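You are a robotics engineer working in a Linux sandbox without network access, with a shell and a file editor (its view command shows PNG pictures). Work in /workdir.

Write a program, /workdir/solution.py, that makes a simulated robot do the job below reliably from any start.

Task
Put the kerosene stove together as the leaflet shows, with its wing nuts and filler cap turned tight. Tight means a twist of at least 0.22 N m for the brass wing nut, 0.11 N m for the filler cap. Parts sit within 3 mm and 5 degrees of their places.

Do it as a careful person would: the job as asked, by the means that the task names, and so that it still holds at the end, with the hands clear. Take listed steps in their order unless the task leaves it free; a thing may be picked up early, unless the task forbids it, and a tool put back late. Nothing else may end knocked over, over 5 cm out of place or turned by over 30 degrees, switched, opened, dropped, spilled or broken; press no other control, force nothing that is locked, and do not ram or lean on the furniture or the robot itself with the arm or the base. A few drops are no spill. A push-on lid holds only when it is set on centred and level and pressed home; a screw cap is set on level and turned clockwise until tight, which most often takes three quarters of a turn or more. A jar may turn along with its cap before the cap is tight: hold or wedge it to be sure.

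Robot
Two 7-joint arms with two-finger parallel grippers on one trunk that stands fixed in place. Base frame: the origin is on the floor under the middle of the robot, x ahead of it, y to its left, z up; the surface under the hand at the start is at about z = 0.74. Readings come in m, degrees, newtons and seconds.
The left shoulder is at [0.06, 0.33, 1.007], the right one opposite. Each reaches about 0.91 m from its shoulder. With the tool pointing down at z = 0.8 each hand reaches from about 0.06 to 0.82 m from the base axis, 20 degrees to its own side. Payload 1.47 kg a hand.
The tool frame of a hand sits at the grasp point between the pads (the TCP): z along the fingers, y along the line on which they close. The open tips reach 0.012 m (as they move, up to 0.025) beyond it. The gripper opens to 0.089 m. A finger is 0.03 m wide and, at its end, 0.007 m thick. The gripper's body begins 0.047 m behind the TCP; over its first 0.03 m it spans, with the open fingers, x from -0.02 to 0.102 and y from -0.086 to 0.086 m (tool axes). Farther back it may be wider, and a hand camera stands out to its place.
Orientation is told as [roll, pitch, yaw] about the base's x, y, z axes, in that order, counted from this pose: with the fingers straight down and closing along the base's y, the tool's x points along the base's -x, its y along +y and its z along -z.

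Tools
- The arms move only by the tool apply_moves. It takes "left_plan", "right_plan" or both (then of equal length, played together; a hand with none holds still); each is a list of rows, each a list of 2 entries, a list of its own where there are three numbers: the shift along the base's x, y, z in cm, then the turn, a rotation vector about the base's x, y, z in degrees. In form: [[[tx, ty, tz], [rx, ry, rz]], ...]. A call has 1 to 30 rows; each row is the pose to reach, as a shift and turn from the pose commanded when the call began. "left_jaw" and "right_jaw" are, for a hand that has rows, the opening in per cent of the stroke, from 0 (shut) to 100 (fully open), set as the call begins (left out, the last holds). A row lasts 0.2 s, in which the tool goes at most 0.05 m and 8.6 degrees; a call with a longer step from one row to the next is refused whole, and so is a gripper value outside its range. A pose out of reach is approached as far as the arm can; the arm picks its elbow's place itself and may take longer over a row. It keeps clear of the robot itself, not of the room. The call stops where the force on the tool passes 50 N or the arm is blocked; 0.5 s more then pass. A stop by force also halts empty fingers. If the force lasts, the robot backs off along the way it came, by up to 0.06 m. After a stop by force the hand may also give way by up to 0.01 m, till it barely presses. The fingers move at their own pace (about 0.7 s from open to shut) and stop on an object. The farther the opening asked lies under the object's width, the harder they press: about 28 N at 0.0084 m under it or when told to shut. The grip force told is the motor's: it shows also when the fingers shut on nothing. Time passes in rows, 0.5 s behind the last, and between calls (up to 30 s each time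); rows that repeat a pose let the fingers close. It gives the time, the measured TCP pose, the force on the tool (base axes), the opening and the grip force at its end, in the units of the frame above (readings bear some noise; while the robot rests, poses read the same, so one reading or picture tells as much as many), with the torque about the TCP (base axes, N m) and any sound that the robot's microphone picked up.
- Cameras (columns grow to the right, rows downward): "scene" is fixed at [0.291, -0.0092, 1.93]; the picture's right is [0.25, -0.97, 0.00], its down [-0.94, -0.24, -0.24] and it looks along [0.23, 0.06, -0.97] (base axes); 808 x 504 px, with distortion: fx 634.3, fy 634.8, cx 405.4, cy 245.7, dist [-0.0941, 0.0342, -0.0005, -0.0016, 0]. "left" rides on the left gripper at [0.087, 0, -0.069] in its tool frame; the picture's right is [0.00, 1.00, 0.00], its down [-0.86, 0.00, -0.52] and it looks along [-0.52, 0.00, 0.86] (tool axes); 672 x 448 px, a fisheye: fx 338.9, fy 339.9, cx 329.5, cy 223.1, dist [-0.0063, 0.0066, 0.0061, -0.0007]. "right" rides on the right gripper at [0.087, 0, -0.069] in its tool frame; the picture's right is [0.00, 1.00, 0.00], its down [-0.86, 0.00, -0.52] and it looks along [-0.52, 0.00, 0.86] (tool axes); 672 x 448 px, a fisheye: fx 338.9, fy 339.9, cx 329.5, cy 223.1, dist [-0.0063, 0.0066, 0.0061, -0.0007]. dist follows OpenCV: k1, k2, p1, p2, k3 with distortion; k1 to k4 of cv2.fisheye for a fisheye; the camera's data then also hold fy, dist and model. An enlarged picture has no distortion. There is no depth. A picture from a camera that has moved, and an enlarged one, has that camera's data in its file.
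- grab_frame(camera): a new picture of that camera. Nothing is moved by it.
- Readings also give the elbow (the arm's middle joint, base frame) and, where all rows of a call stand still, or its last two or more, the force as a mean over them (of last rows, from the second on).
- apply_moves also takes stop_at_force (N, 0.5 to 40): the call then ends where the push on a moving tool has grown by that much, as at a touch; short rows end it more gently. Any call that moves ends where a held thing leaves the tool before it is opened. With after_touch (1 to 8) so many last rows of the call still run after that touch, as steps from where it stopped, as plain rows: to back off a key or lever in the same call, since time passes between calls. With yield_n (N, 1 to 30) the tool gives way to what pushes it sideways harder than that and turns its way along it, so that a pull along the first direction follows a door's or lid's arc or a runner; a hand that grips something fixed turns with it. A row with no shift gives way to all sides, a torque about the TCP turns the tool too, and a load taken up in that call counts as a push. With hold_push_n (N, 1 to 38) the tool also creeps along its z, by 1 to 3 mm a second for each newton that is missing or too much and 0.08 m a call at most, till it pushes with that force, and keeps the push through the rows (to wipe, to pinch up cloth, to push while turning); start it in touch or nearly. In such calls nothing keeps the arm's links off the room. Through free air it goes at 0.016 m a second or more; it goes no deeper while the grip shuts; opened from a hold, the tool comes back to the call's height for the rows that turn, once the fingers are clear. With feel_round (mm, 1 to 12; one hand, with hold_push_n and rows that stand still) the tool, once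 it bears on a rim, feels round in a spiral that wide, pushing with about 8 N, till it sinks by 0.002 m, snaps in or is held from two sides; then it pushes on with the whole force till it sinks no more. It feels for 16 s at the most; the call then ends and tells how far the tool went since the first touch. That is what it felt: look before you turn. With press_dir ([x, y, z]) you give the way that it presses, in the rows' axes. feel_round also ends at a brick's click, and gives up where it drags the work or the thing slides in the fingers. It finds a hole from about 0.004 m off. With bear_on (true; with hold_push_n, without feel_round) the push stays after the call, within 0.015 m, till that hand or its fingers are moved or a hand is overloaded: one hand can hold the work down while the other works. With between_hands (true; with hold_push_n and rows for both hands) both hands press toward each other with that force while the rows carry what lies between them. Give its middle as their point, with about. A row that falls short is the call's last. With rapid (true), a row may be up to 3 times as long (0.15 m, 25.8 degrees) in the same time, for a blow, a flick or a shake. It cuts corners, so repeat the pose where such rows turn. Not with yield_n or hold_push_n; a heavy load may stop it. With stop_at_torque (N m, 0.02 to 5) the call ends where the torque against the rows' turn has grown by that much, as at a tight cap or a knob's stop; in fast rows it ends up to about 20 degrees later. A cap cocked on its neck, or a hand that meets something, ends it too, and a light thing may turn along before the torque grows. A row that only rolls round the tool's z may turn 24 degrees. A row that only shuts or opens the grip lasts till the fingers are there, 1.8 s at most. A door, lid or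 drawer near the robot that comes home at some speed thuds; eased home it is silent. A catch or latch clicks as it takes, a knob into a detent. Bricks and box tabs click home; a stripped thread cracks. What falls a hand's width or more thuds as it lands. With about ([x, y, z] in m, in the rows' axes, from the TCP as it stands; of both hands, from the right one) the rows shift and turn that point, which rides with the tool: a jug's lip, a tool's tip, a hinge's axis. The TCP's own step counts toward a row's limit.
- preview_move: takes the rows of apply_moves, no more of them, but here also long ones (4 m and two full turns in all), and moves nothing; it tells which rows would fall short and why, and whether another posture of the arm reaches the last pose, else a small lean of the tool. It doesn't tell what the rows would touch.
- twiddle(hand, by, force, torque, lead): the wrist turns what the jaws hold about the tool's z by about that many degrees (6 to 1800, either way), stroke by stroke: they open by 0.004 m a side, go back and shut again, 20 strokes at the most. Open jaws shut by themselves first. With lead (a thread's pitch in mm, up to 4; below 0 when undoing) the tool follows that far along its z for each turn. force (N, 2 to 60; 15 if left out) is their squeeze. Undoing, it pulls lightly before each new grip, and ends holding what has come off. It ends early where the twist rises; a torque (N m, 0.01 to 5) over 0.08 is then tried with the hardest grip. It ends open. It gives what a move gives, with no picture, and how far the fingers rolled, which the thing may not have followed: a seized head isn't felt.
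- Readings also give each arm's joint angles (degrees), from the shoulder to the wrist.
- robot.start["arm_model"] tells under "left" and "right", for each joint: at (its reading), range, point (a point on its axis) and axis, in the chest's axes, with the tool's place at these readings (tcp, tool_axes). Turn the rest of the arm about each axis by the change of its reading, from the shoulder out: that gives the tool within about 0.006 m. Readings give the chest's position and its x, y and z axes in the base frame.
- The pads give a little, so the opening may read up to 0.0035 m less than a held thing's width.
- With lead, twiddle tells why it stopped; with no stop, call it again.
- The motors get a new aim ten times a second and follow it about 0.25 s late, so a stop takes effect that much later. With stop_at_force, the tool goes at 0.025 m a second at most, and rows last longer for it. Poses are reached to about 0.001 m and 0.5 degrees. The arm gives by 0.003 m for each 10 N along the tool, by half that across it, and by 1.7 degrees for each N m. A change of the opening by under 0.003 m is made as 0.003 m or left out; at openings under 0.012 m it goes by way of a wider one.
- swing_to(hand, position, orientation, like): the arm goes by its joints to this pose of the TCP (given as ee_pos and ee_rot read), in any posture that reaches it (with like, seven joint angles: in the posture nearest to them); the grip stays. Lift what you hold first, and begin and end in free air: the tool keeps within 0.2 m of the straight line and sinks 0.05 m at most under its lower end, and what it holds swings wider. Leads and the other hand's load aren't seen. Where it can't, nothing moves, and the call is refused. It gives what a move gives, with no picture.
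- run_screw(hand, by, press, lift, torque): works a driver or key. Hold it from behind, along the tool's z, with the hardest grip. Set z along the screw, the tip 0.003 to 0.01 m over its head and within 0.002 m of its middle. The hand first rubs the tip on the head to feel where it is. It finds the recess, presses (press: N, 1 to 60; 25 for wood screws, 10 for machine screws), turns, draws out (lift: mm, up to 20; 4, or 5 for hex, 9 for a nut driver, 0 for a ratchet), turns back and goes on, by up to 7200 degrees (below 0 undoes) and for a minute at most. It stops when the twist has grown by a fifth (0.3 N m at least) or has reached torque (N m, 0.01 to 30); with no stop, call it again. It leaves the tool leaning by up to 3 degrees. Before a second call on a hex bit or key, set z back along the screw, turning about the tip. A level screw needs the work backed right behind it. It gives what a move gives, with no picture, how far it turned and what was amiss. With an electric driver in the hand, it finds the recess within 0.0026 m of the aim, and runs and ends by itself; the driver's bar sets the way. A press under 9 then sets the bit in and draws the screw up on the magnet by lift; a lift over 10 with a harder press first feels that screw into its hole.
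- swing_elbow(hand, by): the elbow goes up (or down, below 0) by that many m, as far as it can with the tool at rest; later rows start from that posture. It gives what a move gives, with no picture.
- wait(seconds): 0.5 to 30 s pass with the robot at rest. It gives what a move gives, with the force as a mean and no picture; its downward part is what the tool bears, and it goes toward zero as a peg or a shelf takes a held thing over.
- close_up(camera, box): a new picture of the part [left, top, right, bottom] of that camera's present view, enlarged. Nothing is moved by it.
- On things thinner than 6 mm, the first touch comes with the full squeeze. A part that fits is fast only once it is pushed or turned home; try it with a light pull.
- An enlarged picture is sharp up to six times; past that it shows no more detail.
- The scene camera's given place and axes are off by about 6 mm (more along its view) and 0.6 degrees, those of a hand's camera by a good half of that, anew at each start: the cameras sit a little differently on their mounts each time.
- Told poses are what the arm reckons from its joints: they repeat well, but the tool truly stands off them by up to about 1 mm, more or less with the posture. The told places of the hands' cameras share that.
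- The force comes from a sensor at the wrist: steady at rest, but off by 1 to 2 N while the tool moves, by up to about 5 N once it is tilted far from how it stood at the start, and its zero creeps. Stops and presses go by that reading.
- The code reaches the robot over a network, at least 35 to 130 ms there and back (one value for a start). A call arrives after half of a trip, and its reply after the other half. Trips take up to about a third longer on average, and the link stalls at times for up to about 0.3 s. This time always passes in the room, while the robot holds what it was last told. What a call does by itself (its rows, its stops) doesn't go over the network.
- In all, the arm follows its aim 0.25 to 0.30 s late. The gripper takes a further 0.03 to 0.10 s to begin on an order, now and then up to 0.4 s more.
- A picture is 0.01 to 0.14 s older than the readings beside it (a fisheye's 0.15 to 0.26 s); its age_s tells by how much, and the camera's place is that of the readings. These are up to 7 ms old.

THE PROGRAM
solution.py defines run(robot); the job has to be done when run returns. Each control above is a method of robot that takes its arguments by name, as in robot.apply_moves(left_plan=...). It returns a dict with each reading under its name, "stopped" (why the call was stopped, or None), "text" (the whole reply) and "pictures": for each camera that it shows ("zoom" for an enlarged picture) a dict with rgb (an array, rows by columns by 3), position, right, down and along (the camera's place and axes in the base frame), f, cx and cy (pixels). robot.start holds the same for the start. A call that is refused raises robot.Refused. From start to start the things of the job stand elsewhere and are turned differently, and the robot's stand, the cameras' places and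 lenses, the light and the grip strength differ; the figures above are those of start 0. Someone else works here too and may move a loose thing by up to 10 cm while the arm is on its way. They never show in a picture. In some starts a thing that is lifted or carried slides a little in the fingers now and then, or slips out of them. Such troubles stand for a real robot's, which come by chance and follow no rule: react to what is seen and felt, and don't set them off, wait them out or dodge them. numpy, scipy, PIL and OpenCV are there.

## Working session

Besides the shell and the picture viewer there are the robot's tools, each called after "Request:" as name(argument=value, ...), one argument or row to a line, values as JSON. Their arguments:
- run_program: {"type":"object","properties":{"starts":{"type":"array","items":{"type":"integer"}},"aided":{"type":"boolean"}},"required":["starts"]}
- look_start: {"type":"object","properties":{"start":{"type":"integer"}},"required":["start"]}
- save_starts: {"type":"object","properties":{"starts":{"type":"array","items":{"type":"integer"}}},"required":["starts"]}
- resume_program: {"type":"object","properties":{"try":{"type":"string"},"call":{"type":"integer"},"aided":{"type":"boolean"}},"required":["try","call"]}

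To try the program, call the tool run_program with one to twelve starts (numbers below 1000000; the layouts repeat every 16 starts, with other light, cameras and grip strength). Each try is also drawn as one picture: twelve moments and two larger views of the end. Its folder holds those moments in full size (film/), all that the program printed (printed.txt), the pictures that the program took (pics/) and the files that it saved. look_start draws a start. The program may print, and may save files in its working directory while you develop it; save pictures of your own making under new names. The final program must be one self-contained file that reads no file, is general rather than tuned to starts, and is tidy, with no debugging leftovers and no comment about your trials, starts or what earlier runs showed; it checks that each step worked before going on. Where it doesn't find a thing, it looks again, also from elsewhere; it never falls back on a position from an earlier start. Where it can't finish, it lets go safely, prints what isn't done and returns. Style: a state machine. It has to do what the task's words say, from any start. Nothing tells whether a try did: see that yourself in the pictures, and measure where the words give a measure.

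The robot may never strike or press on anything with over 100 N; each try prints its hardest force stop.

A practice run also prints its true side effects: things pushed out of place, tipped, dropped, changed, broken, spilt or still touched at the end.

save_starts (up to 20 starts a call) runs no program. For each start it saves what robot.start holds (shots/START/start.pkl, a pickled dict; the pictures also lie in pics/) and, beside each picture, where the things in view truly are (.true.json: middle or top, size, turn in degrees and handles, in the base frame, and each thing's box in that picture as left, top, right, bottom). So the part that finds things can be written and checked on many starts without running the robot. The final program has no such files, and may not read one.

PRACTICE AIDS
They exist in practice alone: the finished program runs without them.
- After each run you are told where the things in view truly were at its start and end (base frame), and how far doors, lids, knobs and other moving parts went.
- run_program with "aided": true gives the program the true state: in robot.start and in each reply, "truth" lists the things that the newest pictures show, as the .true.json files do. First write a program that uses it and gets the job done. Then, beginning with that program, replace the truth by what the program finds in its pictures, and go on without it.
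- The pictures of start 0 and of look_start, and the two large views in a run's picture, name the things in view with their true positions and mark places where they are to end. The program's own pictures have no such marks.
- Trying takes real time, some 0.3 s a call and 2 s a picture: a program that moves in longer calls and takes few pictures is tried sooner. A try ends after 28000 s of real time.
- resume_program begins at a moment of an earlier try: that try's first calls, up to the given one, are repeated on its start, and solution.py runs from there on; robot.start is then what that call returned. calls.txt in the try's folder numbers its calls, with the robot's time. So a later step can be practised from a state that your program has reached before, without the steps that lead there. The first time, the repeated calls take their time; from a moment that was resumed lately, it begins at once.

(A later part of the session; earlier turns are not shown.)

```bash
cd /workdir && head -c 28000 src/g_task.py
```

```text
# ----------------------------------------------------------------------------------------------- the job

WORKSPACE = ((0.16, -0.62), (0.92, 0.74))
STATIONS = (((20, 0.42, 20), (15, 0.62, 35), (-25, 0.62, 35), (-45, 0.44, 20), (-10, 0.40, 15)),
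            ((35, 0.36, 5), (30, 0.60, 25), (-5, 0.68, 30), (-42, 0.62, 25), (-30, 0.34, 5)))
PARTS = {"tank": 1, "plate": 1, "pan ring": 1, "chimney": 1, "wide sleeve": 1, "narrow sleeve": 1, "spreader": 1,
         "rack": 1, "cap": 1, "dipstick": 1, "nut": 3}
PECKS = [(0, 0)] + [polar(radius * MM, heading + side) for radius, headings in
                    ((1.7, (0, 60, 120)), (3, (30, 150, 90)), (4.5, (0,))) for heading in headings for side in (0, 180)]
PATIENCE = 8


class State(Enum):
    SURVEY = "survey"
    SEEK = "seek"
    PLAN = "plan"
    FETCH = "fetch"
    PICK = "pick"
    SLIDE = "slide"
    AIM = "aim"
    INSERT = "insert"
    RELEASE = "release"
    CHECK = "check"
    TIGHTEN = "tighten"
    RECOVER = "recover"
    FINISH = "finish"
    END = "end"


class Builder:
    """The state machine. Each state is a method that gives the next state or raises Trouble."""

    def __init__(self, robot):
        self.link = Link(robot)
        self.arms = [Arm(self.link, side) for side in ("left", "right")]
        self.bench = Bench(self.arms)
        self.planner = Planner(self.bench)
        self.seats = list(LEAFLET)
        self.surveyed = False
        self.placed = None
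        self.turned = 0.0
        self.errand = None
        self.last_seen = None
        self.setbacks = 0
        self.rounds = 0
        self.misses = 0

    def run(self, state=State.SURVEY):
        while state is not State.END:
            try:
                state = getattr(self, state.value)()
            except Trouble as trouble:
                print(f"Setback: {trouble}.")
                self.setbacks += 1
                if state in (State.FETCH, State.PICK, State.AIM, State.INSERT):
                    self.planner.failures.append(self.errand)
                state = State.RECOVER if self.setbacks < PATIENCE + 3 else State.FINISH

    # Looking

    def survey(self):
        """Looks over the table with both hands, sets their cameras right on the tank and finds the parts."""
        for arm in self.arms[::-1]:
            arm.rise(max(0.0, 1.12 - arm.aim[2, 3]))
        for arm in sorted(self.arms, key=lambda arm: -arm.outward * arm.aim[1, 3]):
            arm.swing(arm.rest_pose)
        views = {arm: self.scan(arm) for arm in self.arms}
        found = search("tank", sum(views.values(), []), [], WORKSPACE)
        if not found:
            raise Trouble("the tank isn't to be seen")
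        self.bench.things = [found[0][1]]
        for arm in self.arms[::-1]:
            self.calibrate(arm, views[arm])
        self.discover(sum(views.values(), []), WORKSPACE)
        self.bench.stake_out(footprint(*self.bench.things))
        self.surveyed = True
        return State.SEEK

    def scan(self, arm):
        views = []
        for heading, radius, pitch in STATIONS[self.setbacks % 2]:
            self.bench.travel(arm, arm.round_shoulder(heading, radius, 1.10, pitch), STROKE)
            views.append(arm.look())
        if arm.white is None:
            arm.white = table_colour(views)
        for view in views:
            view.white = arm.white
        return views

    def calibrate(self, arm, views):
        """Finds how the hand's camera sits on its mount from views of the tank from several sides."""
        tank = self.bench.tank
        poses, leans = self.bench.viewpoints(arm, tank.middle, np.array([0.26, 0.32]) + 0.03 * (self.setbacks % 2))
        poses = poses[(leans < 52) & (poses[:, 2, 3] > HEADROOM)]
        close = []
        if len(poses):
            turns = Rotation.from_matrix(poses[:, :3, :3])
            spins = arm.joints(poses)[0][:, 6]
            chosen = [int(np.argmin(spins))]
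            for _ in range(3):
                chosen.append(int(np.argmax(np.min([(turns * turns[index].inv()).magnitude() for index in chosen], 0))))
            for index in sorted(set(chosen), key=lambda index: spins[index]):
                self.bench.travel(arm, poses[index])
                close.append(arm.look(tank.edges))
        pose, mount, match = fit_mount(tank, close + clearest(views, tank.middle + (0, 0, 0.01), []), [], arm.mount)
        if match.share < max(SEEN, CLEAR - 0.05 - 0.1 * self.setbacks):
            raise Trouble(f"the {arm.side} camera doesn't show the tank clearly")
        tank.pose, arm.mount = pose, mount
        for view in views:
            view.pose = view.told @ mount

    def missing(self):
        return [kind for kind, count in PARTS.items() if len(self.bench.all(kind)) < count]

    def discover(self, views, window):
        """Adds the missing parts that the views show within the window; in doubt a close look decides."""
        for kind in self.missing():
            for score, thing in search(kind, views, self.bench.things, window, PARTS[kind] - len(self.bench.all(kind))):
                astray = outside(self.bench.outline, thing.position) > (0.15 if self.surveyed else 0.3)
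                if kind in self.missing() and not astray and (score >= SURE or self.confirm(thing)):
                    self.bench.things.append(thing)

    def confirm(self, thing):
        """Whether a close look shows the thing where it seems to be."""
        for arm, pose in self.outlooks(thing.middle, (0.22, 0.3, 0.38))[:1]:
            self.bench.travel(arm, pose, STROKE)
            views = [arm.look(thing.skin, 0.015)]
            thing.pose, match = find_near(settle(thing, views, self.bench.things)[0], views, self.bench.things)
            return match.share >= CLEAR - 0.1
        return False

    def take_stock(self, rack):
        """Looks at the rack from near by, and notes the wicks in it."""
        for wick in self.bench.contents(rack):
            self.bench.forget(wick)
        views = []
        for arm, pose in self.outlooks(rack.position):
            self.bench.travel(arm, pose, STROKE)
            views.append(arm.look(np.vstack([rack.edges, rack.edges + (0, 0, 0.04)])))
        rack.pose = fit_on_table(rack, views, self.bench.others(rack), COARSE)[0]
        self.discover(views, around(rack.position, 0.17))
        for wick in wicks_in(rack, views, self.bench.things):
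            self.bench.things.append(wick)
            self.bench.holders[wick] = rack

    def seek(self):
        """Looks for missing parts: round the place where one was last seen, then over the whole table."""
        place, self.last_seen = self.last_seen, None
        if place is not None:
            views = []
            for arm, pose in self.outlooks(np.r_[place[:2], TABLE]):
                self.bench.travel(arm, pose, STROKE)
                views.append(arm.look())
            self.discover(views, around(place, 0.2))
        if self.missing():
            self.discover([view for arm in self.arms for view in self.scan(arm)], WORKSPACE)
        if len(self.bench.all("wick")) < len(WICK_TUBES):
            for rack in self.bench.all("rack"):
                self.take_stock(rack)
        return State.PLAN

    def outlooks(self, point, distances=(0.32, 0.4)):
        """Three poses of the nearer hand that show the point from above and from different sides."""
        arm = min(self.arms, key=lambda arm: length(arm.shoulder - point))
        poses, leans = self.bench.viewpoints(arm, point, distances)
        blockers = [thing for thing in self.bench.things if thing.distance(point[None])[0] > MM]
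        leans = leans + 30 * hidden(point, (poses @ CAMERA)[:, :3, 3], blockers)
        poses = poses[leans < max(35, leans.min(initial=90) + 10)]
        eyes, chosen = (poses @ CAMERA)[:, :3, 3], []
        for _ in range(min(3, len(poses))):
            apart = np.min([length(eyes - eyes[index]) for index in chosen] or [-length(eyes - point)], 0)
            chosen.append(int(np.argmax(apart)))
        return [(arm, poses[index]) for index in chosen]

    def locate(self, thing, view):
        """Where the view shows a thing, which may have been moved with all that is on it; or None."""
        parts = self.bench.contents(thing)
        whole, others = thing.joined(parts), self.bench.others(thing, *parts)
        pose, match = fit(whole, [view], others, reaches=COARSE)
        if match.share < SEEN and thing.kind == "tank":
            pose, match = search_stove(whole, [thing, *parts], view, others)
        if match.share >= SEEN:
            return pose
        if match.shown < 20:
            return None
        for score, found in search(thing.kind, [view], others, around(thing.position, 0.13)):
            if score >= SURE:
                turn = bearing(found.pose[:3, 0]) - bearing(thing.pose[:3, 0])
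                return found.pose @ frame(yaw=wrap(turn, thing.shape.period or 360) - turn)
        return None

    def review(self, view, point):
        """Checks the things round the point against the view; tells whether one of them stands elsewhere."""
        moved = False
        for thing in self.bench.others(*self.bench.holders):
            if length(thing.position[:2] - point[:2]) < 0.12 + thing.shape.radius and view.inside(view.project(thing.middle)):
                pose = self.locate(thing, view)
                if pose is not None and length(thing.at(pose).middle - thing.middle) > 6 * MM:
                    print(f"The {thing.kind} stands elsewhere now.")
                    self.bench.put(thing, pose)
                    moved = True
        return moved

    def lose(self, thing):
        self.last_seen = thing.position
        self.bench.forget(thing)

    # Moving parts

    def plan(self):
        self.rounds += 1
        if not self.seats or self.setbacks >= PATIENCE or self.rounds > 5 * PATIENCE:
            return State.FINISH
        if self.placed:
            return State.TIGHTEN
        if not self.bench.loose(self.seats[0].kind):
            print(f"Looking again for the {self.seats[0].kind}.")
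            self.setbacks += 1
            return State.SEEK
        self.errand = self.planner.next_errand(self.seats[0])
        if self.errand.seat is not ON_THE_TABLE:
            self.errand.goal = inverse(self.bench.tank.pose) @ self.errand.goal
        self.misses = 0
        return State.FETCH

    @property
    def target(self):
        """Where the errand's part is to go; a seat goes along with the tank."""
        return self.errand.goal if self.errand.seat is ON_THE_TABLE else self.bench.tank.pose @ self.errand.goal

    def fetch(self):
        """Takes the hand over the part and looks where it really is."""
        thing, arm, grip = self.errand.thing, self.errand.arm, self.errand.grip
        self.bench.travel(arm, shifted(thing.pose @ grip.pose, z=grip.lift), grip.opening)
        if self.review(arm.look(), thing.position):
            return State.PLAN
        pose, match = find_near(thing, [arm.look(thing.skin)], self.bench.others(thing))
        if match.share < SEEN:
            self.lose(thing)
            raise Trouble(f"the {thing.kind} isn't where it was")
        shift, turn = step_between(thing.pose, pose)
        self.bench.put(thing, pose)
        return State.PICK if length(shift) < 6 * MM and length(turn) < 12 else State.PLAN

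    def pick(self):
        thing, arm, grip = self.errand.thing, self.errand.arm, self.errand.grip
        goal = thing.pose @ grip.pose
        arm.line_up(shifted(goal, z=grip.lift))
        arm.touch(shifted(goal, z=-grip.sink))
        if arm.aim[2, 3] > goal[2, 3] + 2.5 * MM:
            raise Trouble(f"the hand met something on its way down to the {thing.kind}")
        arm.set_jaws(0)
        if abs(arm.opening - grip.width) > min(LOOSE, grip.tolerance * (1 + self.setbacks)):
            raise Trouble(f"the fingers didn't close on the {thing.kind} as they should")
        held = inverse(arm.pose) @ thing.pose
        held[1, 3] = inverse(grip.pose)[1, 3]
        arm.load = Load(thing, held, grip, held)
        arm.strength = float(arm.reading("grip_force"))
        if grip.draws:
            return State.SLIDE
        stopped = arm.follow([shifted(arm.aim, z=grip.lift * share) for share in (0.05, 0.15, 0.3, 0.5, 0.75, 1, 1)])
        if stopped or not arm.holding:
            if not arm.holding:
                arm.load = None
            raise Trouble(f"the {thing.kind} didn't come up with the hand")
        self.bench.holders.pop(thing, None)
        return State.AIM

    def slide(self):
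        """Draws a thing along the table, and looks how it has swung about the fingers."""
        thing, arm = self.errand.thing, self.errand.arm
        load, arm.load = arm.load, None
        stopped = arm.follow(drawn(arm.aim @ load.pose, self.target) @ inverse(load.pose), stop_at_force=25)
        self.bench.put(thing, shifted(self.target, *(arm.pose @ load.pose - self.target)[:2, 3]))
        pads = frame((arm.pose @ frame((0, 0, 11 * MM)))[:3, 3])
        arm.set_jaws(load.grip.opening)
        arm.rise(load.grip.lift)
        view, others = arm.look(), self.bench.others(thing, *self.bench.contents(thing))
        pose, match = find_near(thing.at(best_turn(thing, pads, [view], others, span(-45, 45, 0.5))), [view], others)
        pose = pose if match.share >= SEEN else self.locate(thing, view)
        if pose is not None:
            self.bench.put(thing, pose)
        if stopped:
            raise Trouble(f"the {thing.kind} wouldn't slide ({stopped})")
        return State.PLAN

    def aim(self):
        """Carries the part over its place, and looks how it sits in the fingers and where the tank stands."""
        thing, arm, seat = self.errand.thing, self.errand.arm, self.errand.seat
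        clear = max(seat.hover, 236 - seat.level) if seat is not ON_THE_TABLE else seat.hover
        heights = np.linspace(clear, seat.hover, 8) * MM
        above = [shifted(self.target @ inverse(arm.load.pose), z=height) for height in heights]
        self.bench.travel(arm, next((pose for pose in above if arm.room(pose) > 2), above[-1]))
        thing.pose = arm.pose @ arm.load.pose
        if seat is not ON_THE_TABLE:
            self.look_at_stove(arm.look())
            self.bench.move(arm, shifted(self.target @ inverse(arm.load.pose), z=seat.hover * MM))
        thing.pose = arm.pose @ arm.load.pose
        mouth = thing.at(shifted(self.target, z=seat.entry * MM))
        view = arm.look(np.vstack([thing.skin, mouth.skin]))
        self.look_at_load(arm, view)
        if seat is not ON_THE_TABLE:
            self.look_at_guide(seat, view)
        return State.INSERT

    def look_at_load(self, arm, view):
        """Notes how the part sits in the fingers: as it was taken unless the view shows that it has slid."""
        thing, others = arm.load.thing, self.bench.others(arm.load.thing)
        thing.pose = arm.pose @ arm.load.taken
        pads = arm.pose @ frame((0, 0, fingertip(arm.opening) - 6 * MM))
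        pose, match = fit(thing, [view], others, (0.7 * MM, 0.5 * MM, 0.5 * MM, 1.5, 1.5, 1), pads)
        shift, turn = step_between(thing.pose, pose)
        if match.share < CLEAR + 0.1 or length(shift) > 2.5 * MM or length(turn) > 3:
            starts = [pads @ frame((x * MM, 0, z * MM), pitch=pitch) @ inverse(pads) @ thing.pose
                      for x, z in ((0, 0), (0, 5), (-4, 0), (4, 0)) for pitch in (0, -8, 8, -16, 16)]
            slid, better = best_fit(thing, starts, [view], others, (2 * MM, 0.5 * MM, 3 * MM, 2, 8, 2), pads, COARSE)
            if better.share > match.share + 0.15 and view.apart(thing, thing.at(slid)) > MM:
                pose, match = slid, better
        if match.share < SEEN or not arm.holding:
            raise Trouble(f"the {thing.kind} isn't to be seen in the fingers")
        thing.pose, arm.load.pose = pose, inverse(arm.pose) @ pose

    def look_at_stove(self, view):
        """Notes where the tank stands; it is trouble if that is far from where it stood."""
        tank = self.bench.tank
        pose = self.locate(tank, view)
        if pose is None:
            raise Trouble("the tank isn't to be seen")
        shift, turn = step_between(tank.pose, pose)
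        self.bench.put(tank, pose)
        if length(shift) > 15 * MM or length(turn) > 8:
            raise Trouble("the tank was moved")

    def look_at_guide(self, seat, view):
        """Notes more exactly where the stove stands, by that part of it which guides the next one."""
        tank, guide = self.bench.tank, self.bench.all(seat.guide)[0]
        pose, match = fit(guide, [view], self.bench.others(guide), (2 * MM, 2 * MM, 0.1 * MM, 0.03, 0.03, 0.1))
        if match.share >= SEEN:
            self.bench.put(tank, shifted(tank.pose, *pose[:2, 3] - guide.position[:2]))

    def insert(self):
        """Lowers the part by feel; where it lands on a rim, tries again a little to the side."""
        thing, arm, seat = self.errand.thing, self.errand.arm, self.errand.seat
        home = self.target @ inverse(arm.load.pose)
        if self.planner.effort(arm, shifted(home, z=seat.rest)[None], arm.opening, 0, [], 75)[0] == np.inf:
            raise Trouble(f"the {thing.kind} sits so askew that the hand can't set it right")
        end = -3 if seat.drop is None else seat.drop
        for peck in PECKS @ frame(yaw=-arm.yaw)[:2, :2]:
            arm.line_up(shifted(home, *peck, (seat.entry + 6) * MM))
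            touched = (arm.touch(shifted(home, *peck, max(end + 1, seat.entry - 6) * MM), step=2 * MM)
                       or arm.touch(shifted(home, *peck, end * MM)))
            if not arm.holding:
                raise Trouble(f"the {thing.kind} slipped out of the fingers")
            if not touched or arm.pose[2, 3] - home[2, 3] < seat.inside * MM:
                return State.RELEASE
            arm.go(shifted(arm.aim, z=home[2, 3] + (seat.entry + 6) * MM - arm.aim[2, 3]), step=0.015)
        raise Trouble(f"the {thing.kind} doesn't go into its place")

    def release(self):
        thing, arm, seat = self.errand.thing, self.errand.arm, self.errand.seat
        arm.set_jaws(arm.load.grip.release)
        arm.load = None
        thing.pose = shifted(self.target, z=seat.thread.slack * MM if seat.thread else 0)
        arm.rise(min(0.06, seat.hover * MM - seat.rest))
        if seat is ON_THE_TABLE:
            return State.PLAN
        self.bench.holders[thing] = self.bench.tank
        return State.CHECK

    def check(self):
        """Looks whether the part sits in its place, from other sides too if the first view leaves a doubt."""
        thing, arm, seat = self.errand.thing, self.errand.arm, self.errand.seat
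        view = arm.look(thing.skin)
        self.look_at_guide(seat, view)
        seated = self.shows_seated(view, thing, seat)
        for arm, pose in [] if seated else self.outlooks(thing.top, (0.22, 0.28, 0.34)):
            if not seated:
                self.bench.travel(arm, pose, STROKE)
                self.look_at_stove(arm.look())
                seated = self.shows_seated(arm.look(thing.skin), thing, seat)
        if not seated:
            self.lose(thing)
            raise Trouble(f"the {thing.kind} doesn't sit in its place")
        if seat.thread:
            self.placed, self.turned = thing, 0.0
        else:
            self.tick_off()
        return State.PLAN

    def shows_seated(self, view, thing, seat):
        spread = (0.7 * MM, 0.7 * MM, 3 * MM, 1.5, 1.5, 5)
        pose, match = fit(thing, [view], self.bench.others(thing), spread, reaches=COARSE)
        shift = thing.at(pose).middle - thing.middle
        return (match.share >= 0.55 and match.count >= 12 and length(shift[:2]) < 3 * MM
                and abs(shift[2]) < (8 if seat.thread else 3) * MM)

    def tick_off(self):
        print(f"Done: {self.seats.pop(0).kind}.")
        self.placed, self.setbacks, self.rounds = None, 0, 0

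    # Screwing

    def tighten(self):
        """Screws the cap or a nut down stroke by stroke until the wrist feels that it is tight."""
        thing, seat, tank = self.placed, self.seats[0], self.bench.tank
        thread = seat.thread
        tips = thread.tips * MM + fingertip(8 * MM if thread.winged else 2 * thing.shape.radius)

        def tool(yaw, rise=0.0):
            return tool_pose(thing.position + (0, 0, tips + rise), yaw=yaw)

        def first_yaw():
            return high - (high - bearing(thing.pose[:3, 0])) % 180 if thread.winged else high

        arm, high, low = self.planner.turning_room(thing, tool(0, 2 * MM)[:3, 3], thread)
        self.bench.travel(arm, tool(first_yaw(), 0.03), thread.wide * MM)
        self.look_at_screw(arm, thing, seat)
        clearing = 2.5 * MM if thread.winged else 0
        self.bench.move(arm, tool(first_yaw(), 0.025))
        if arm.touch(tool(first_yaw(), clearing)):
            raise Trouble(f"the hand met something on its way down to the {thing.kind}")
        home, zero = (tank.pose @ seat.pose())[2, 3], arm.reading("wrist_torque")[2]
        for stroke in itertools.count():
            start, left = first_yaw(), thread.angle - self.turned
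            if left < -1080:
                raise Trouble(f"the {thing.kind} turns without getting tight")
            arm.set_jaws(thread.shut * MM)
            if thread.winged and (stroke % 4 == 0 or left < 360):
                arm.touch(tool(start, -6 * MM), 3)
                thing.pose = shifted(thing.pose, z=arm.pose[2, 3] - tool(start, -0.7 * MM)[2, 3])
            tight, angle = self.screw_in(arm, tool(start, 0 if thread.winged else -0.5 * MM), min(start - low, 190),
                                         left - 360, zero, thread.torque)
            arm.set_jaws(thread.wide * MM)
            sunk = min(thread.pitch * MM * angle / 360, max(0.0, thing.position[2] - home))
            thing.pose = frame(thing.position - (0, 0, sunk), yaw=start - angle + 9)
            self.turned += max(angle, 30)
            if tight:
                break
            if arm.roll(tool(start - angle, clearing), start - angle - first_yaw(), 22):
                raise Trouble(f"the hand was stopped while turning back over the {thing.kind}")
        arm.rise(0.04)
        if thing.position[2] > home + 3 * MM:
            raise Trouble(f"the {thing.kind} jams before it is down")
        self.tick_off()
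        return State.PLAN

    def look_at_screw(self, arm, thing, seat):
        """Notes where the stove stands, and how the cap or nut is turned on it."""
        if self.setbacks:
            self.look_at_stove(arm.look())
        view = arm.look(thing.skin, 0.02)
        self.look_at_guide(seat, view)
        if thing.shape.period:
            poses = thing.pose @ frame(yaw=np.arange(0, thing.shape.period, 15))
            spread = (0.5 * MM, 0.5 * MM, 1.5 * MM, 0.5, 0.5, 10)
            pose, match = best_fit(thing, poses, [view], self.bench.others(thing), spread)
            if match.share >= SEEN:
                thing.pose = frame(thing.position, yaw=bearing(pose[:3, 0]))

    @staticmethod
    def screw_in(arm, start, limit, free, zero, torque):
        """Turns clockwise up to the limit: fast through the free angle, then slowly, and in steps once the twist grows.

        Gives whether the twist got to the torque or stayed near it for long, and the angle turned.
        """
        angle, wary, firm = 0.0, 0, 0
        while angle < limit - 1:
            if wary:
                step, pace, options = 1.6, 2, {}
            elif angle < free - 10:
                step, pace, options = min(limit, free) - angle, 22, {"stop_at_torque": 0.15}
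            else:
                step, pace, options = min(limit - angle, 56), 2, {"stop_at_torque": 0.12}
            stopped = arm.roll(start @ frame(yaw=angle), step, pace, **options)
            if length(arm.reading("ft_force")) > 25:
                raise Trouble("the hand is blocked while turning")
            angle += max(1, wrap(tool_angles(start)[2] - angle - step / 2 - arm.yaw) + step / 2) if stopped else step
            felt = arm.reading("wrist_torque")[2] - zero
            firm += felt > 0.7 * torque
            if felt >= torque or firm > 16:
                return True, angle
            wary = 6 if felt > 0.08 or (stopped and options) else max(0, wary - 1)
        return False, angle

    # Getting out of trouble

    def recover(self):
        """Takes the hands away from the work, and tries the errand again or puts the part down."""
        for arm in self.arms:
            if arm.load and not arm.holding:
                arm.load.thing.pose = arm.pose @ arm.load.pose
                self.lose(arm.load.thing)
                arm.load = None
            if not arm.load and not arm.is_at(arm.rest_pose):
                arm.set_jaws(min(STROKE, arm.opening + 10 * MM))
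            if arm.aim[2, 3] < HEADROOM + 0.1:
                arm.rise(0.06)
        if not self.surveyed:
            return State.SURVEY
        arm = next((arm for arm in self.arms if arm.load), None)
        if not arm:
            return State.SEEK if self.last_seen is not None else State.PLAN
        self.misses += 1
        if self.setbacks >= PATIENCE or (self.misses >= 2 and arm.load.thing.kind != "wick"):
            self.errand = self.planner.set_down(arm) or self.errand
        return State.AIM

    def finish(self):
        """Puts down whatever is still held, takes the hands clear and tells what isn't done."""
        for step in (self.take_aside, self.let_go, self.bench.park):
            for arm in self.arms:
                try:
                    step(arm)
                except Trouble as trouble:
                    print(f"Setback: {trouble}.")
        left = ", ".join(seat.kind for seat in self.seats)
        print(f"Not done: {left}." if left else "The stove is put together.")
        return State.END

    def take_aside(self, arm):
        errand = arm.load and self.planner.set_down(arm)
        if errand:
            self.bench.travel(arm, shifted(errand.goal @ inverse(arm.load.pose), z=errand.grip.lift))

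    @staticmethod
    def let_go(arm):
        load, arm.load = arm.load, None
        if load:
            arm.touch(shifted(arm.aim, z=TABLE - arm.aim[2, 3]))
            arm.set_jaws(load.grip.release)
            arm.rise(load.grip.lift)


def run(robot):
    Builder(robot).run()
```

```bash
cd /workdir && tail -c +28001 src/g_task.py; cat dev/hooks.py dev/mock.py dev/build.sh
```

```text
# ---- development hooks
import pickle as _pk, time as _time, sys as _sys, os as _os, builtins as _bi, traceback as _tb
np.set_printoptions(precision=4,suppress=True,linewidth=170)
_log=open('log.txt','w',buffering=1); _n=[0]; _t0=_time.time(); _B=[None]
def log(*a): _bi.print(*a,file=_log)
def print(*a):
    log('>>',*a)
    if not a[0].startswith('Done'): _bi.print(f'#{_n[0]}',*a)
def mm(p): return (np.asarray(p)*1000).round(1)
_call=Link.call
def _f(v,d=1,k=1): return ','.join(f'{x*k:.{d}f}' for x in v)
def _logged(self,control,**k):
    r=_call(self,control,**k); _n[0]+=1
    if control in('grab_frame','close_up'): return r
    side='left' if 'left_plan' in k or k.get('hand')=='left' else 'right' if 'right_plan' in k or k.get('hand')=='right' else getattr(self,'side','left'); self.side=side
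    g=lambda n:r.get(f'{side}_{n}')
    opts=' '.join(f"{a.split('_')[-1]}={b:.3g}" if isinstance(b,float) else f"{a.split('_')[-1]}={b}" for a,b in k.items() if 'plan' not in a and a not in('like','position','orientation','hand'))
    st=(r['stopped'] or ''); st=st.split('): ')[-1][:26] if st else ''
    log(f"#{_n[0]} t{r['time']:.0f} {side[0]}{len(k.get(side+'_plan',[])) or control} {opts} P{_f(g('ee_pos'),1,1000)} R{_f(g('ee_rot'))} F{_f(g('ft_force'))} T{_f(g('wrist_torque'),2)} w{g('width')*1000:.1f}/{g('grip_force'):.0f} {st}",*[f'SOUND {v}' for a,v in r.items() if 'sound' in a],'| q',_f(g('joint angles'),0))
    return r
Link.call=_logged
def overlay(name,v,things,others=(),scale=1):
    im=cv2.resize(v.rgb,None,fx=scale,fy=scale,interpolation=cv2.INTER_CUBIC)
    for t in things:
        e=v.visible_edges(t,[o for o in others if o is not t])
        for u in v.project(carry(t.pose,e[:,:3])): cv2.circle(im,tuple((((u+0.5)*scale-0.5)*16).round().astype(int).tolist()),12,(0,255,255),-1,cv2.LINE_AA,4)
    cv2.imwrite(f'o{_n[0]:04d}_{name.replace(" ","_")}.jpg',im[...,::-1])
class _P(_pk.Pickler):
    def persistent_id(s,o):
        if isinstance(o,type) and globals().get(o.__name__) is o and o.__module__==Link.__module__: return ('c',o.__name__)
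        if isinstance(o,Shape):
            for k,v in SHAPES.items():
                if v is o: return ('s',k)
        if isinstance(o,Seat) and o in LEAFLET+[ON_THE_TABLE]: return ('l',(LEAFLET+[ON_THE_TABLE]).index(o))
        if o is s.robot: return ('r',0)
        if isinstance(o,np.ndarray) and o.size>50000: return ('n',0)
class _U(_pk.Unpickler):
    def persistent_load(s,p): return globals()[p[1]] if p[0]=='c' else SHAPES[p[1]] if p[0]=='s' else (LEAFLET+[ON_THE_TABLE])[p[1]] if p[0]=='l' else None if p[0]=='n' else s.robot
def save(b,name):
    with open(f'{name}.pkl','wb') as f:
        p=_P(f); p.robot=b.link.robot; p.dump((b,_n[0]))
def restore(path,robot):
    u=_U(open('/workdir/runs/'+path+'.pkl','rb')); u.robot=robot
    b,_n[0]=u.load(); b.link.readings.update(robot.start); _B[0]=b
    for a in b.arms:
        if length(a.aim[:3,3]-a.pose[:3,3])>0.003: log('REPLAY DIVERGED',desc(a.aim),desc(a.pose)); a.aim=a.pose
    return b
def desc(p): return f"[{_f(p[:3,3],1,1000)} | {_f(Rotation.from_matrix(p[:3,:3]).as_euler('xyz',degrees=True))}]"
Match.__repr__=lambda m:f'M({m.share:.2f},{m.count})'
def shot(a,name,half=0.045,z=0.02):
    v=a.look(carry(a.pose,np.array([[0,-half,z],[0,half,z]]))); cv2.imwrite(f's{_n[0]:04d}_{name}.jpg',v.rgb[...,::-1]); return v
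def _state(name):
    f=getattr(Builder,name)
    def g(self):
        _B[0]=self; c=_time.process_time()
        if name=='plan': save(self,f'p{_n[0]:04d}')
        log('==',name,self.seats[0].kind if self.seats else '',f'real {_time.time()-_t0:.0f}')
        r=f(self); e=self.errand
        if name=='plan' and r is State.FETCH: log('  errand',e.thing.kind,e.arm.side,'seat' if e.seat is not ON_THE_TABLE else 'RELAY '+desc(e.goal),f'{e.effort:.1f}',_f(tool_angles(e.thing.pose@e.grip.pose),0),'->',_f(tool_angles(self.target@e.grip.pose),0),f'cpu {_time.process_time()-c:.0f}')
        return r
    setattr(Builder,name,g)
for _s in State:
    if _s is not State.END: _state(_s.value)
_depth=[0]; _solve=solve; _x=[None]
def solve(*a):
    r=_solve(*a); _x[0]=r[0]; return r
def _traced(name):
    f=globals()[name]
    def g(thing,*a,**k):
        _depth[0]+=1
        try: r=f(thing,*a,**k)
        finally: _depth[0]-=1
        if not _depth[0]:
            who=_sys._getframe(1).f_code.co_name
            if who=='locate': who=_sys._getframe(2).f_code.co_name
            if name=='search': log('  search',who,thing,[(round(s,2),desc(t.pose)) for s,t in r])
            elif name=='fit_mount': log('  mount',desc(r[0]),desc(r[1]),r[2])
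            elif name=='wicks_in': log('  wicks',[_f(w.position[:2],0,1000) for w in r])
            else:
                views=a[1] if name=='best_fit' else [a[1]] if name=='search_stove' else a[0]; d=step_between(thing.pose,r[0]); R=np.eye(3)
                if who=='look_at_load': R=views[0].hand.pose[:3,:3]
                log(f'  {name} {who} {thing.kind} {r[1]} d{_f(d[0]@R,1,1000)} r{_f(d[1]@R)} s{_x[0][6]*100:.1f}')
                if who!='review' or r[1].share<SEEN: overlay(f'{who}_{thing.kind}',views[0],[thing.at(r[0])],[o for o in _B[0].bench.things if o is not thing and not(thing.kind==o.kind and thing.kind in('tank','rack','plate')) and not(thing.shape is not SHAPES[thing.kind] and o in _B[0].bench.holders)])
        return r
    globals()[name]=g
for _s in ('fit','best_fit','fit_on_table','find_near','search_stove','search','fit_mount','wicks_in'): _traced(_s)
# offline planning bench: ideal arms
import sys, pickle, json, time, os
sys.path.insert(0,'/workdir/dev')
from lib import *
np.set_printoptions(precision=3,suppress=True,linewidth=170)
class Fake:
    class Refused(Exception): pass
    def __init__(s,start): s.start=start
def put(b,a,pose,w=None):
    a.aim=pose; b.link.readings[a.side+'_ee_pos']=pose[:3,3]; b.link.readings[a.side+'_ee_rot']=tool_angles(pose)
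    if w is not None: b.link.readings[a.side+'_width']=w
def layout(s):
    b=Builder(Fake(pickle.load(open(f'/workdir/shots/0/start.pkl','rb')))); B=b.bench
    B.things=[Thing(k,SHAPES[k],p) for k,p in pickle.load(open(f'/workdir/dev/layout{s}.pk','rb'))]
    if not B.all('wick'): B.things+=[Thing('wick',SHAPES['wick'],B.all('rack')[0].pose@frame(np.array(h)*MM)) for h in RACK_HOLES]
    for w in B.all('wick'): B.holders[w]=B.all('rack')[0]
    for a in b.arms: put(b,a,a.rest_pose)
    B.stake_out(footprint(*B.things))
    for a in b.arms: a.strength=float(os.environ.get('S',28))
    return b
def route(B,a,goal,w): return B.route(a,np.array([a.aim,goal]),lambda p:B.clearance(p,w,B.obstacles(a),a.load))
def play(b,name):
    B=b.bench; out=[]; cpu=0; n=0
    while b.seats and n<40:
        seat=b.seats[0]; t0=time.time(); n+=1
        try: e=b.planner.next_errand(seat)
        except Trouble as t:
            out.append(f'FAIL {t}'); b.seats.pop(0)
            if 'tank' in str(t): break
            [B.forget(x) for x in B.loose(seat.kind)[:1]]; continue
        a,th=e.arm,e.thing; t1=time.time()-t0
        for o in b.arms:
            if o is not a: put(b,o,o.rest_pose)
        h=shifted(th.pose@e.grip.pose,z=e.grip.lift); r1=route(B,a,h,e.grip.opening); put(b,a,h,e.grip.width)
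        a.load=Load(th,inverse(e.grip.pose),e.grip); h2=shifted(e.goal@e.grip.pose,z=e.seat.hover*MM); r2=route(B,a,h2,e.grip.width) if not e.grip.draws else 1; a.load=None
        put(b,a,h2,e.grip.release); d=length(e.goal[:2,3]-th.position[:2]); B.put(th,e.goal); B.holders.pop(th,None)
        tilt=180-lean(h)
        o=f"{th.kind[:4]}:{a.side[0]}{e.effort:.1f}"+(f"/{tilt:.0f}°" if tilt>2 else '')+(f">{180-lean(h2):.0f}°" if abs(180-lean(h2)-tilt)>2 else '')+('' if r1 is not None and r2 is not None else ' NOROUTE')+(f' cpu{t1:.0f}' if t1>3 else '')
        if e.seat is ON_THE_TABLE: o=f'[{o} by {d*1000:.0f}]'
        else:
            B.holders[th]=B.tank; b.seats.pop(0)
            if seat.thread:
                try: a,hi,lo=b.planner.turning_room(th,th.position+(0,0,(seat.thread.slack+seat.thread.tips+2)*MM+0.024),seat.thread); o+=f'({a.side[0]}{hi-lo:.0f})'
                except Trouble as t: o+=' FAIL turn'
        out.append(o)
    print(name,' '.join(out),flush=True)
if __name__=='__main__':
    for s in map(int,sys.argv[1:]): play(layout(s),s)
#!/bin/bash
# build.sh extra.py : library + experiment
cd /workdir
cat src/[a-y]_*.py > dev/lib.py
cat dev/lib.py "$@" > solution.py
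```

```bash
cd /workdir && cat dev/ed.py && grep -n "def find_near" -A22 bak/src_ctx10_start/c_vision.py && grep -n "def settle" -A28 bak/src_ctx10_start/c_vision.py && cat dev/rv.py
```

```text
def sub(path, old, new, count=1):
    path='/workdir/'+path
    s=open(path).read()
    assert s.count(old)>=1, (path, old[:70])
    assert count!=1 or s.count(old)==1, ('multi', path, old[:70])
    open(path,'w').write(s.replace(old,new))
def between(path, start, end, new):
    path='/workdir/'+path
    s=open(path).read()
    assert s.count(start)==1, ('start', s.count(start), start)
    i=s.index(start); j=s.index(end,i+1) if end else len(s)
    open(path,'w').write(s[:i]+new+s[j:])
G,P,V,A,B,L,T=('src/'+n+'.py' for n in 'a_geometry b_parts c_vision d_arm e_bench f_planner g_task'.split())
386:def find_near(thing, views, others):
387-    """The pose of a thing that rests on the table within some millimetres of where it is thought to be."""
388-    fits = [fit_on_table(thing, views, others, COARSE)]
389-    about = frame(thing.middle)
390-    for heading, yaw in itertools.product(range(0, 360, 90), (-8, 8)):
391-        if fits[-1][1].share < CLEAR:
392-            start = about @ frame((*polar(4 * MM, heading + 5 * yaw), 0), yaw=yaw) @ inverse(about) @ thing.pose
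393-            fits.append(fit_on_table(thing.at(start), views, others, COARSE))
394-    pose, match = max(fits, key=lambda fitted: fitted[1].share)
395-    turned, better = settle(thing.at(pose), views, others)
396-    return (turned.pose, better) if better.share > match.share + 0.03 else (pose, match)
397-
398-
399-def search_stove(stove, parts, view, others):
400-    """The pose of a stove that was moved, found by the highest of its parts that are round about its middle."""
401-    landmark = max((part for part in parts if part.shape.radius > 0.04), key=lambda part: part.top[2])
402-    looks = replace(LOOKS[landmark.kind], level=LOOKS[landmark.kind].level + (landmark.position[2] - TABLE) / MM)
403-    window = np.array(around(stove.position, 0.27))
404-    scores = votes(looks, [view], [], window)[0]
405-    spot = window[0] + CELL * np.array(np.unravel_index(np.argmax(scores), scores.shape))
406-    poses = frame((*spot, TABLE), yaw=bearing(stove.pose[:3, 0]) + np.arange(-30, 31, 5))
407-    return best_fit(stove, poses, [view], others, ON_TABLE, frame((*spot, TABLE)), COARSE)
408-
366:def settle(thing, views, others):
367-    """A thing on the table whose place is roughly known, turned and shifted to where the views show it."""
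368-    if (thing.shape.period or lean(thing.pose) > 45) and thing.kind != "rack":
369-        spot, half = thing.pose @ inverse(resting(thing.kind)), (thing.shape.period or 360) / 2
370-        thing = thing.at(best_turn(thing, spot, views, others, np.arange(-half, half, 1.5)))
371-    pose, match = fit_on_table(thing, views, others, np.r_[np.clip(thing.shape.radius / 15, 2 * MM, 8 * MM), 3 * MM, FINE])
372-    return thing.at(pose), match
373-
374-
375-def fit_on_table(thing, views, others, reaches=FINE):
376-    """The pose of a thing that rests on the table."""
377-    if thing.kind == "rack":
378-        poses = [thing.pose @ frame((x * MM, 0, 0)) for x in (0, -5, 5, -10, 10)]
379-        return best_fit(thing, poses, views, others, ON_TABLE, None, reaches)
380-    if thing.kind != "dipstick":
381-        return fit(thing, views, others, reaches=reaches)
382-    head = frame(carry(thing.pose, np.array([[0, 0, 42.25 * MM]]))[0], yaw=bearing(thing.pose[:3, 2]))
383-    return fit(thing, views, others, (5 * MM, 5 * MM, 0.2 * MM, 0.01, 1.5, 10), head, reaches)
384-
385-
386-def find_near(thing, views, others):
387-    """The pose of a thing that rests on the table within some millimetres of where it is thought to be."""
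388-    fits = [fit_on_table(thing, views, others, COARSE)]
389-    about = frame(thing.middle)
390-    for heading, yaw in itertools.product(range(0, 360, 90), (-8, 8)):
391-        if fits[-1][1].share < CLEAR:
392-            start = about @ frame((*polar(4 * MM, heading + 5 * yaw), 0), yaw=yaw) @ inverse(about) @ thing.pose
393-            fits.append(fit_on_table(thing.at(start), views, others, COARSE))
394-    pose, match = max(fits, key=lambda fitted: fitted[1].share)
# views of a run, by call number, rebuilt from its log and pics
import sys, json, glob, re, os, pickle
sys.path.insert(0,'/workdir/dev')
from lib import *
from PIL import Image
from mont import mont
np.set_printoptions(precision=2,suppress=True,linewidth=170)
def desc(p): return f"[{(p[:3,3]*1000).round(1)} | {Rotation.from_matrix(p[:3,:3]).as_euler('xyz',degrees=True).round(1)}]"
def pose_of(t):
    a,b=t.split('|'); return frame(np.array(a.split(','),float)/1000,*np.array(b.split(','),float))
class Run:
    def __init__(s,name):
        s.d=d='/workdir/runs/'+name; s.log=open(d+'/log.txt').read().splitlines()
        calls=[int(l.split()[0]) for l in open(d+'/calls.txt') if l.split()[-1] in('grab_frame','close_up')]
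        files=[f[:-4] for f in sorted(glob.glob(d+('/kept' if os.path.isdir(d+'/kept') else '/pics')+'/*.png'),key=lambda f:int(os.path.basename(f).split('_')[0])) if not os.path.basename(f).startswith('000_')]
        s.files=dict(zip(calls,files)); s.calls=calls; s.moves=[]; s.mounts={}; side=None
        for l in s.log:
            m=re.match(r'#(\d+) t\d+ ([lr])\S* .*?P(\S+) R(\S+) .* w([\d.]+)/',l)
            if m: side=m[2]; s.moves.append((int(m[1]),side,tool_pose(np.array(m[3].split(','),float)/1000,*np.array(m[4].split(','),float)),float(m[5])/1000))
            m=re.match(r'\s*mount \[(.*?)\] \[(.*?)\]',l)
            if m: s.mounts[side]=pose_of(m[2]); s.tank=pose_of(m[1])
        s.white={}
        if len(calls)>=10:
            for k,cs in (('l',calls[:5]),('r',calls[5:10])): s.white[k]=table_colour([s.view(c) for c in cs])
    def view(s,n):
        f=s.files[n]; j=json.load(open(f+'.json')); j['rgb']=np.array(Image.open(f+'.png').convert('RGB')); j.setdefault('f',j.get('fx'))
        _,side,pose,w=[m for m in s.moves if m[0]<n][-1]
        return View(j,Thing('hand',hand_shape(w),pose),s.mounts.get(side,np.eye(4)),s.white.get(side))
    def survey(s): return [s.view(c) for c in s.calls[:10]]
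def draw(v,things,others=(),scale=1):
    im=cv2.resize(v.rgb,None,fx=scale,fy=scale,interpolation=cv2.INTER_CUBIC)
    for t in things:
        e=v.visible_edges(t,[o for o in others if o is not t])
        for u in v.project(carry(t.pose,e[:,:3])): cv2.circle(im,tuple((((u+0.5)*scale-0.5)*16).round().astype(int).tolist()),18,(0,255,255),-1,cv2.LINE_AA,4)
    return im
```

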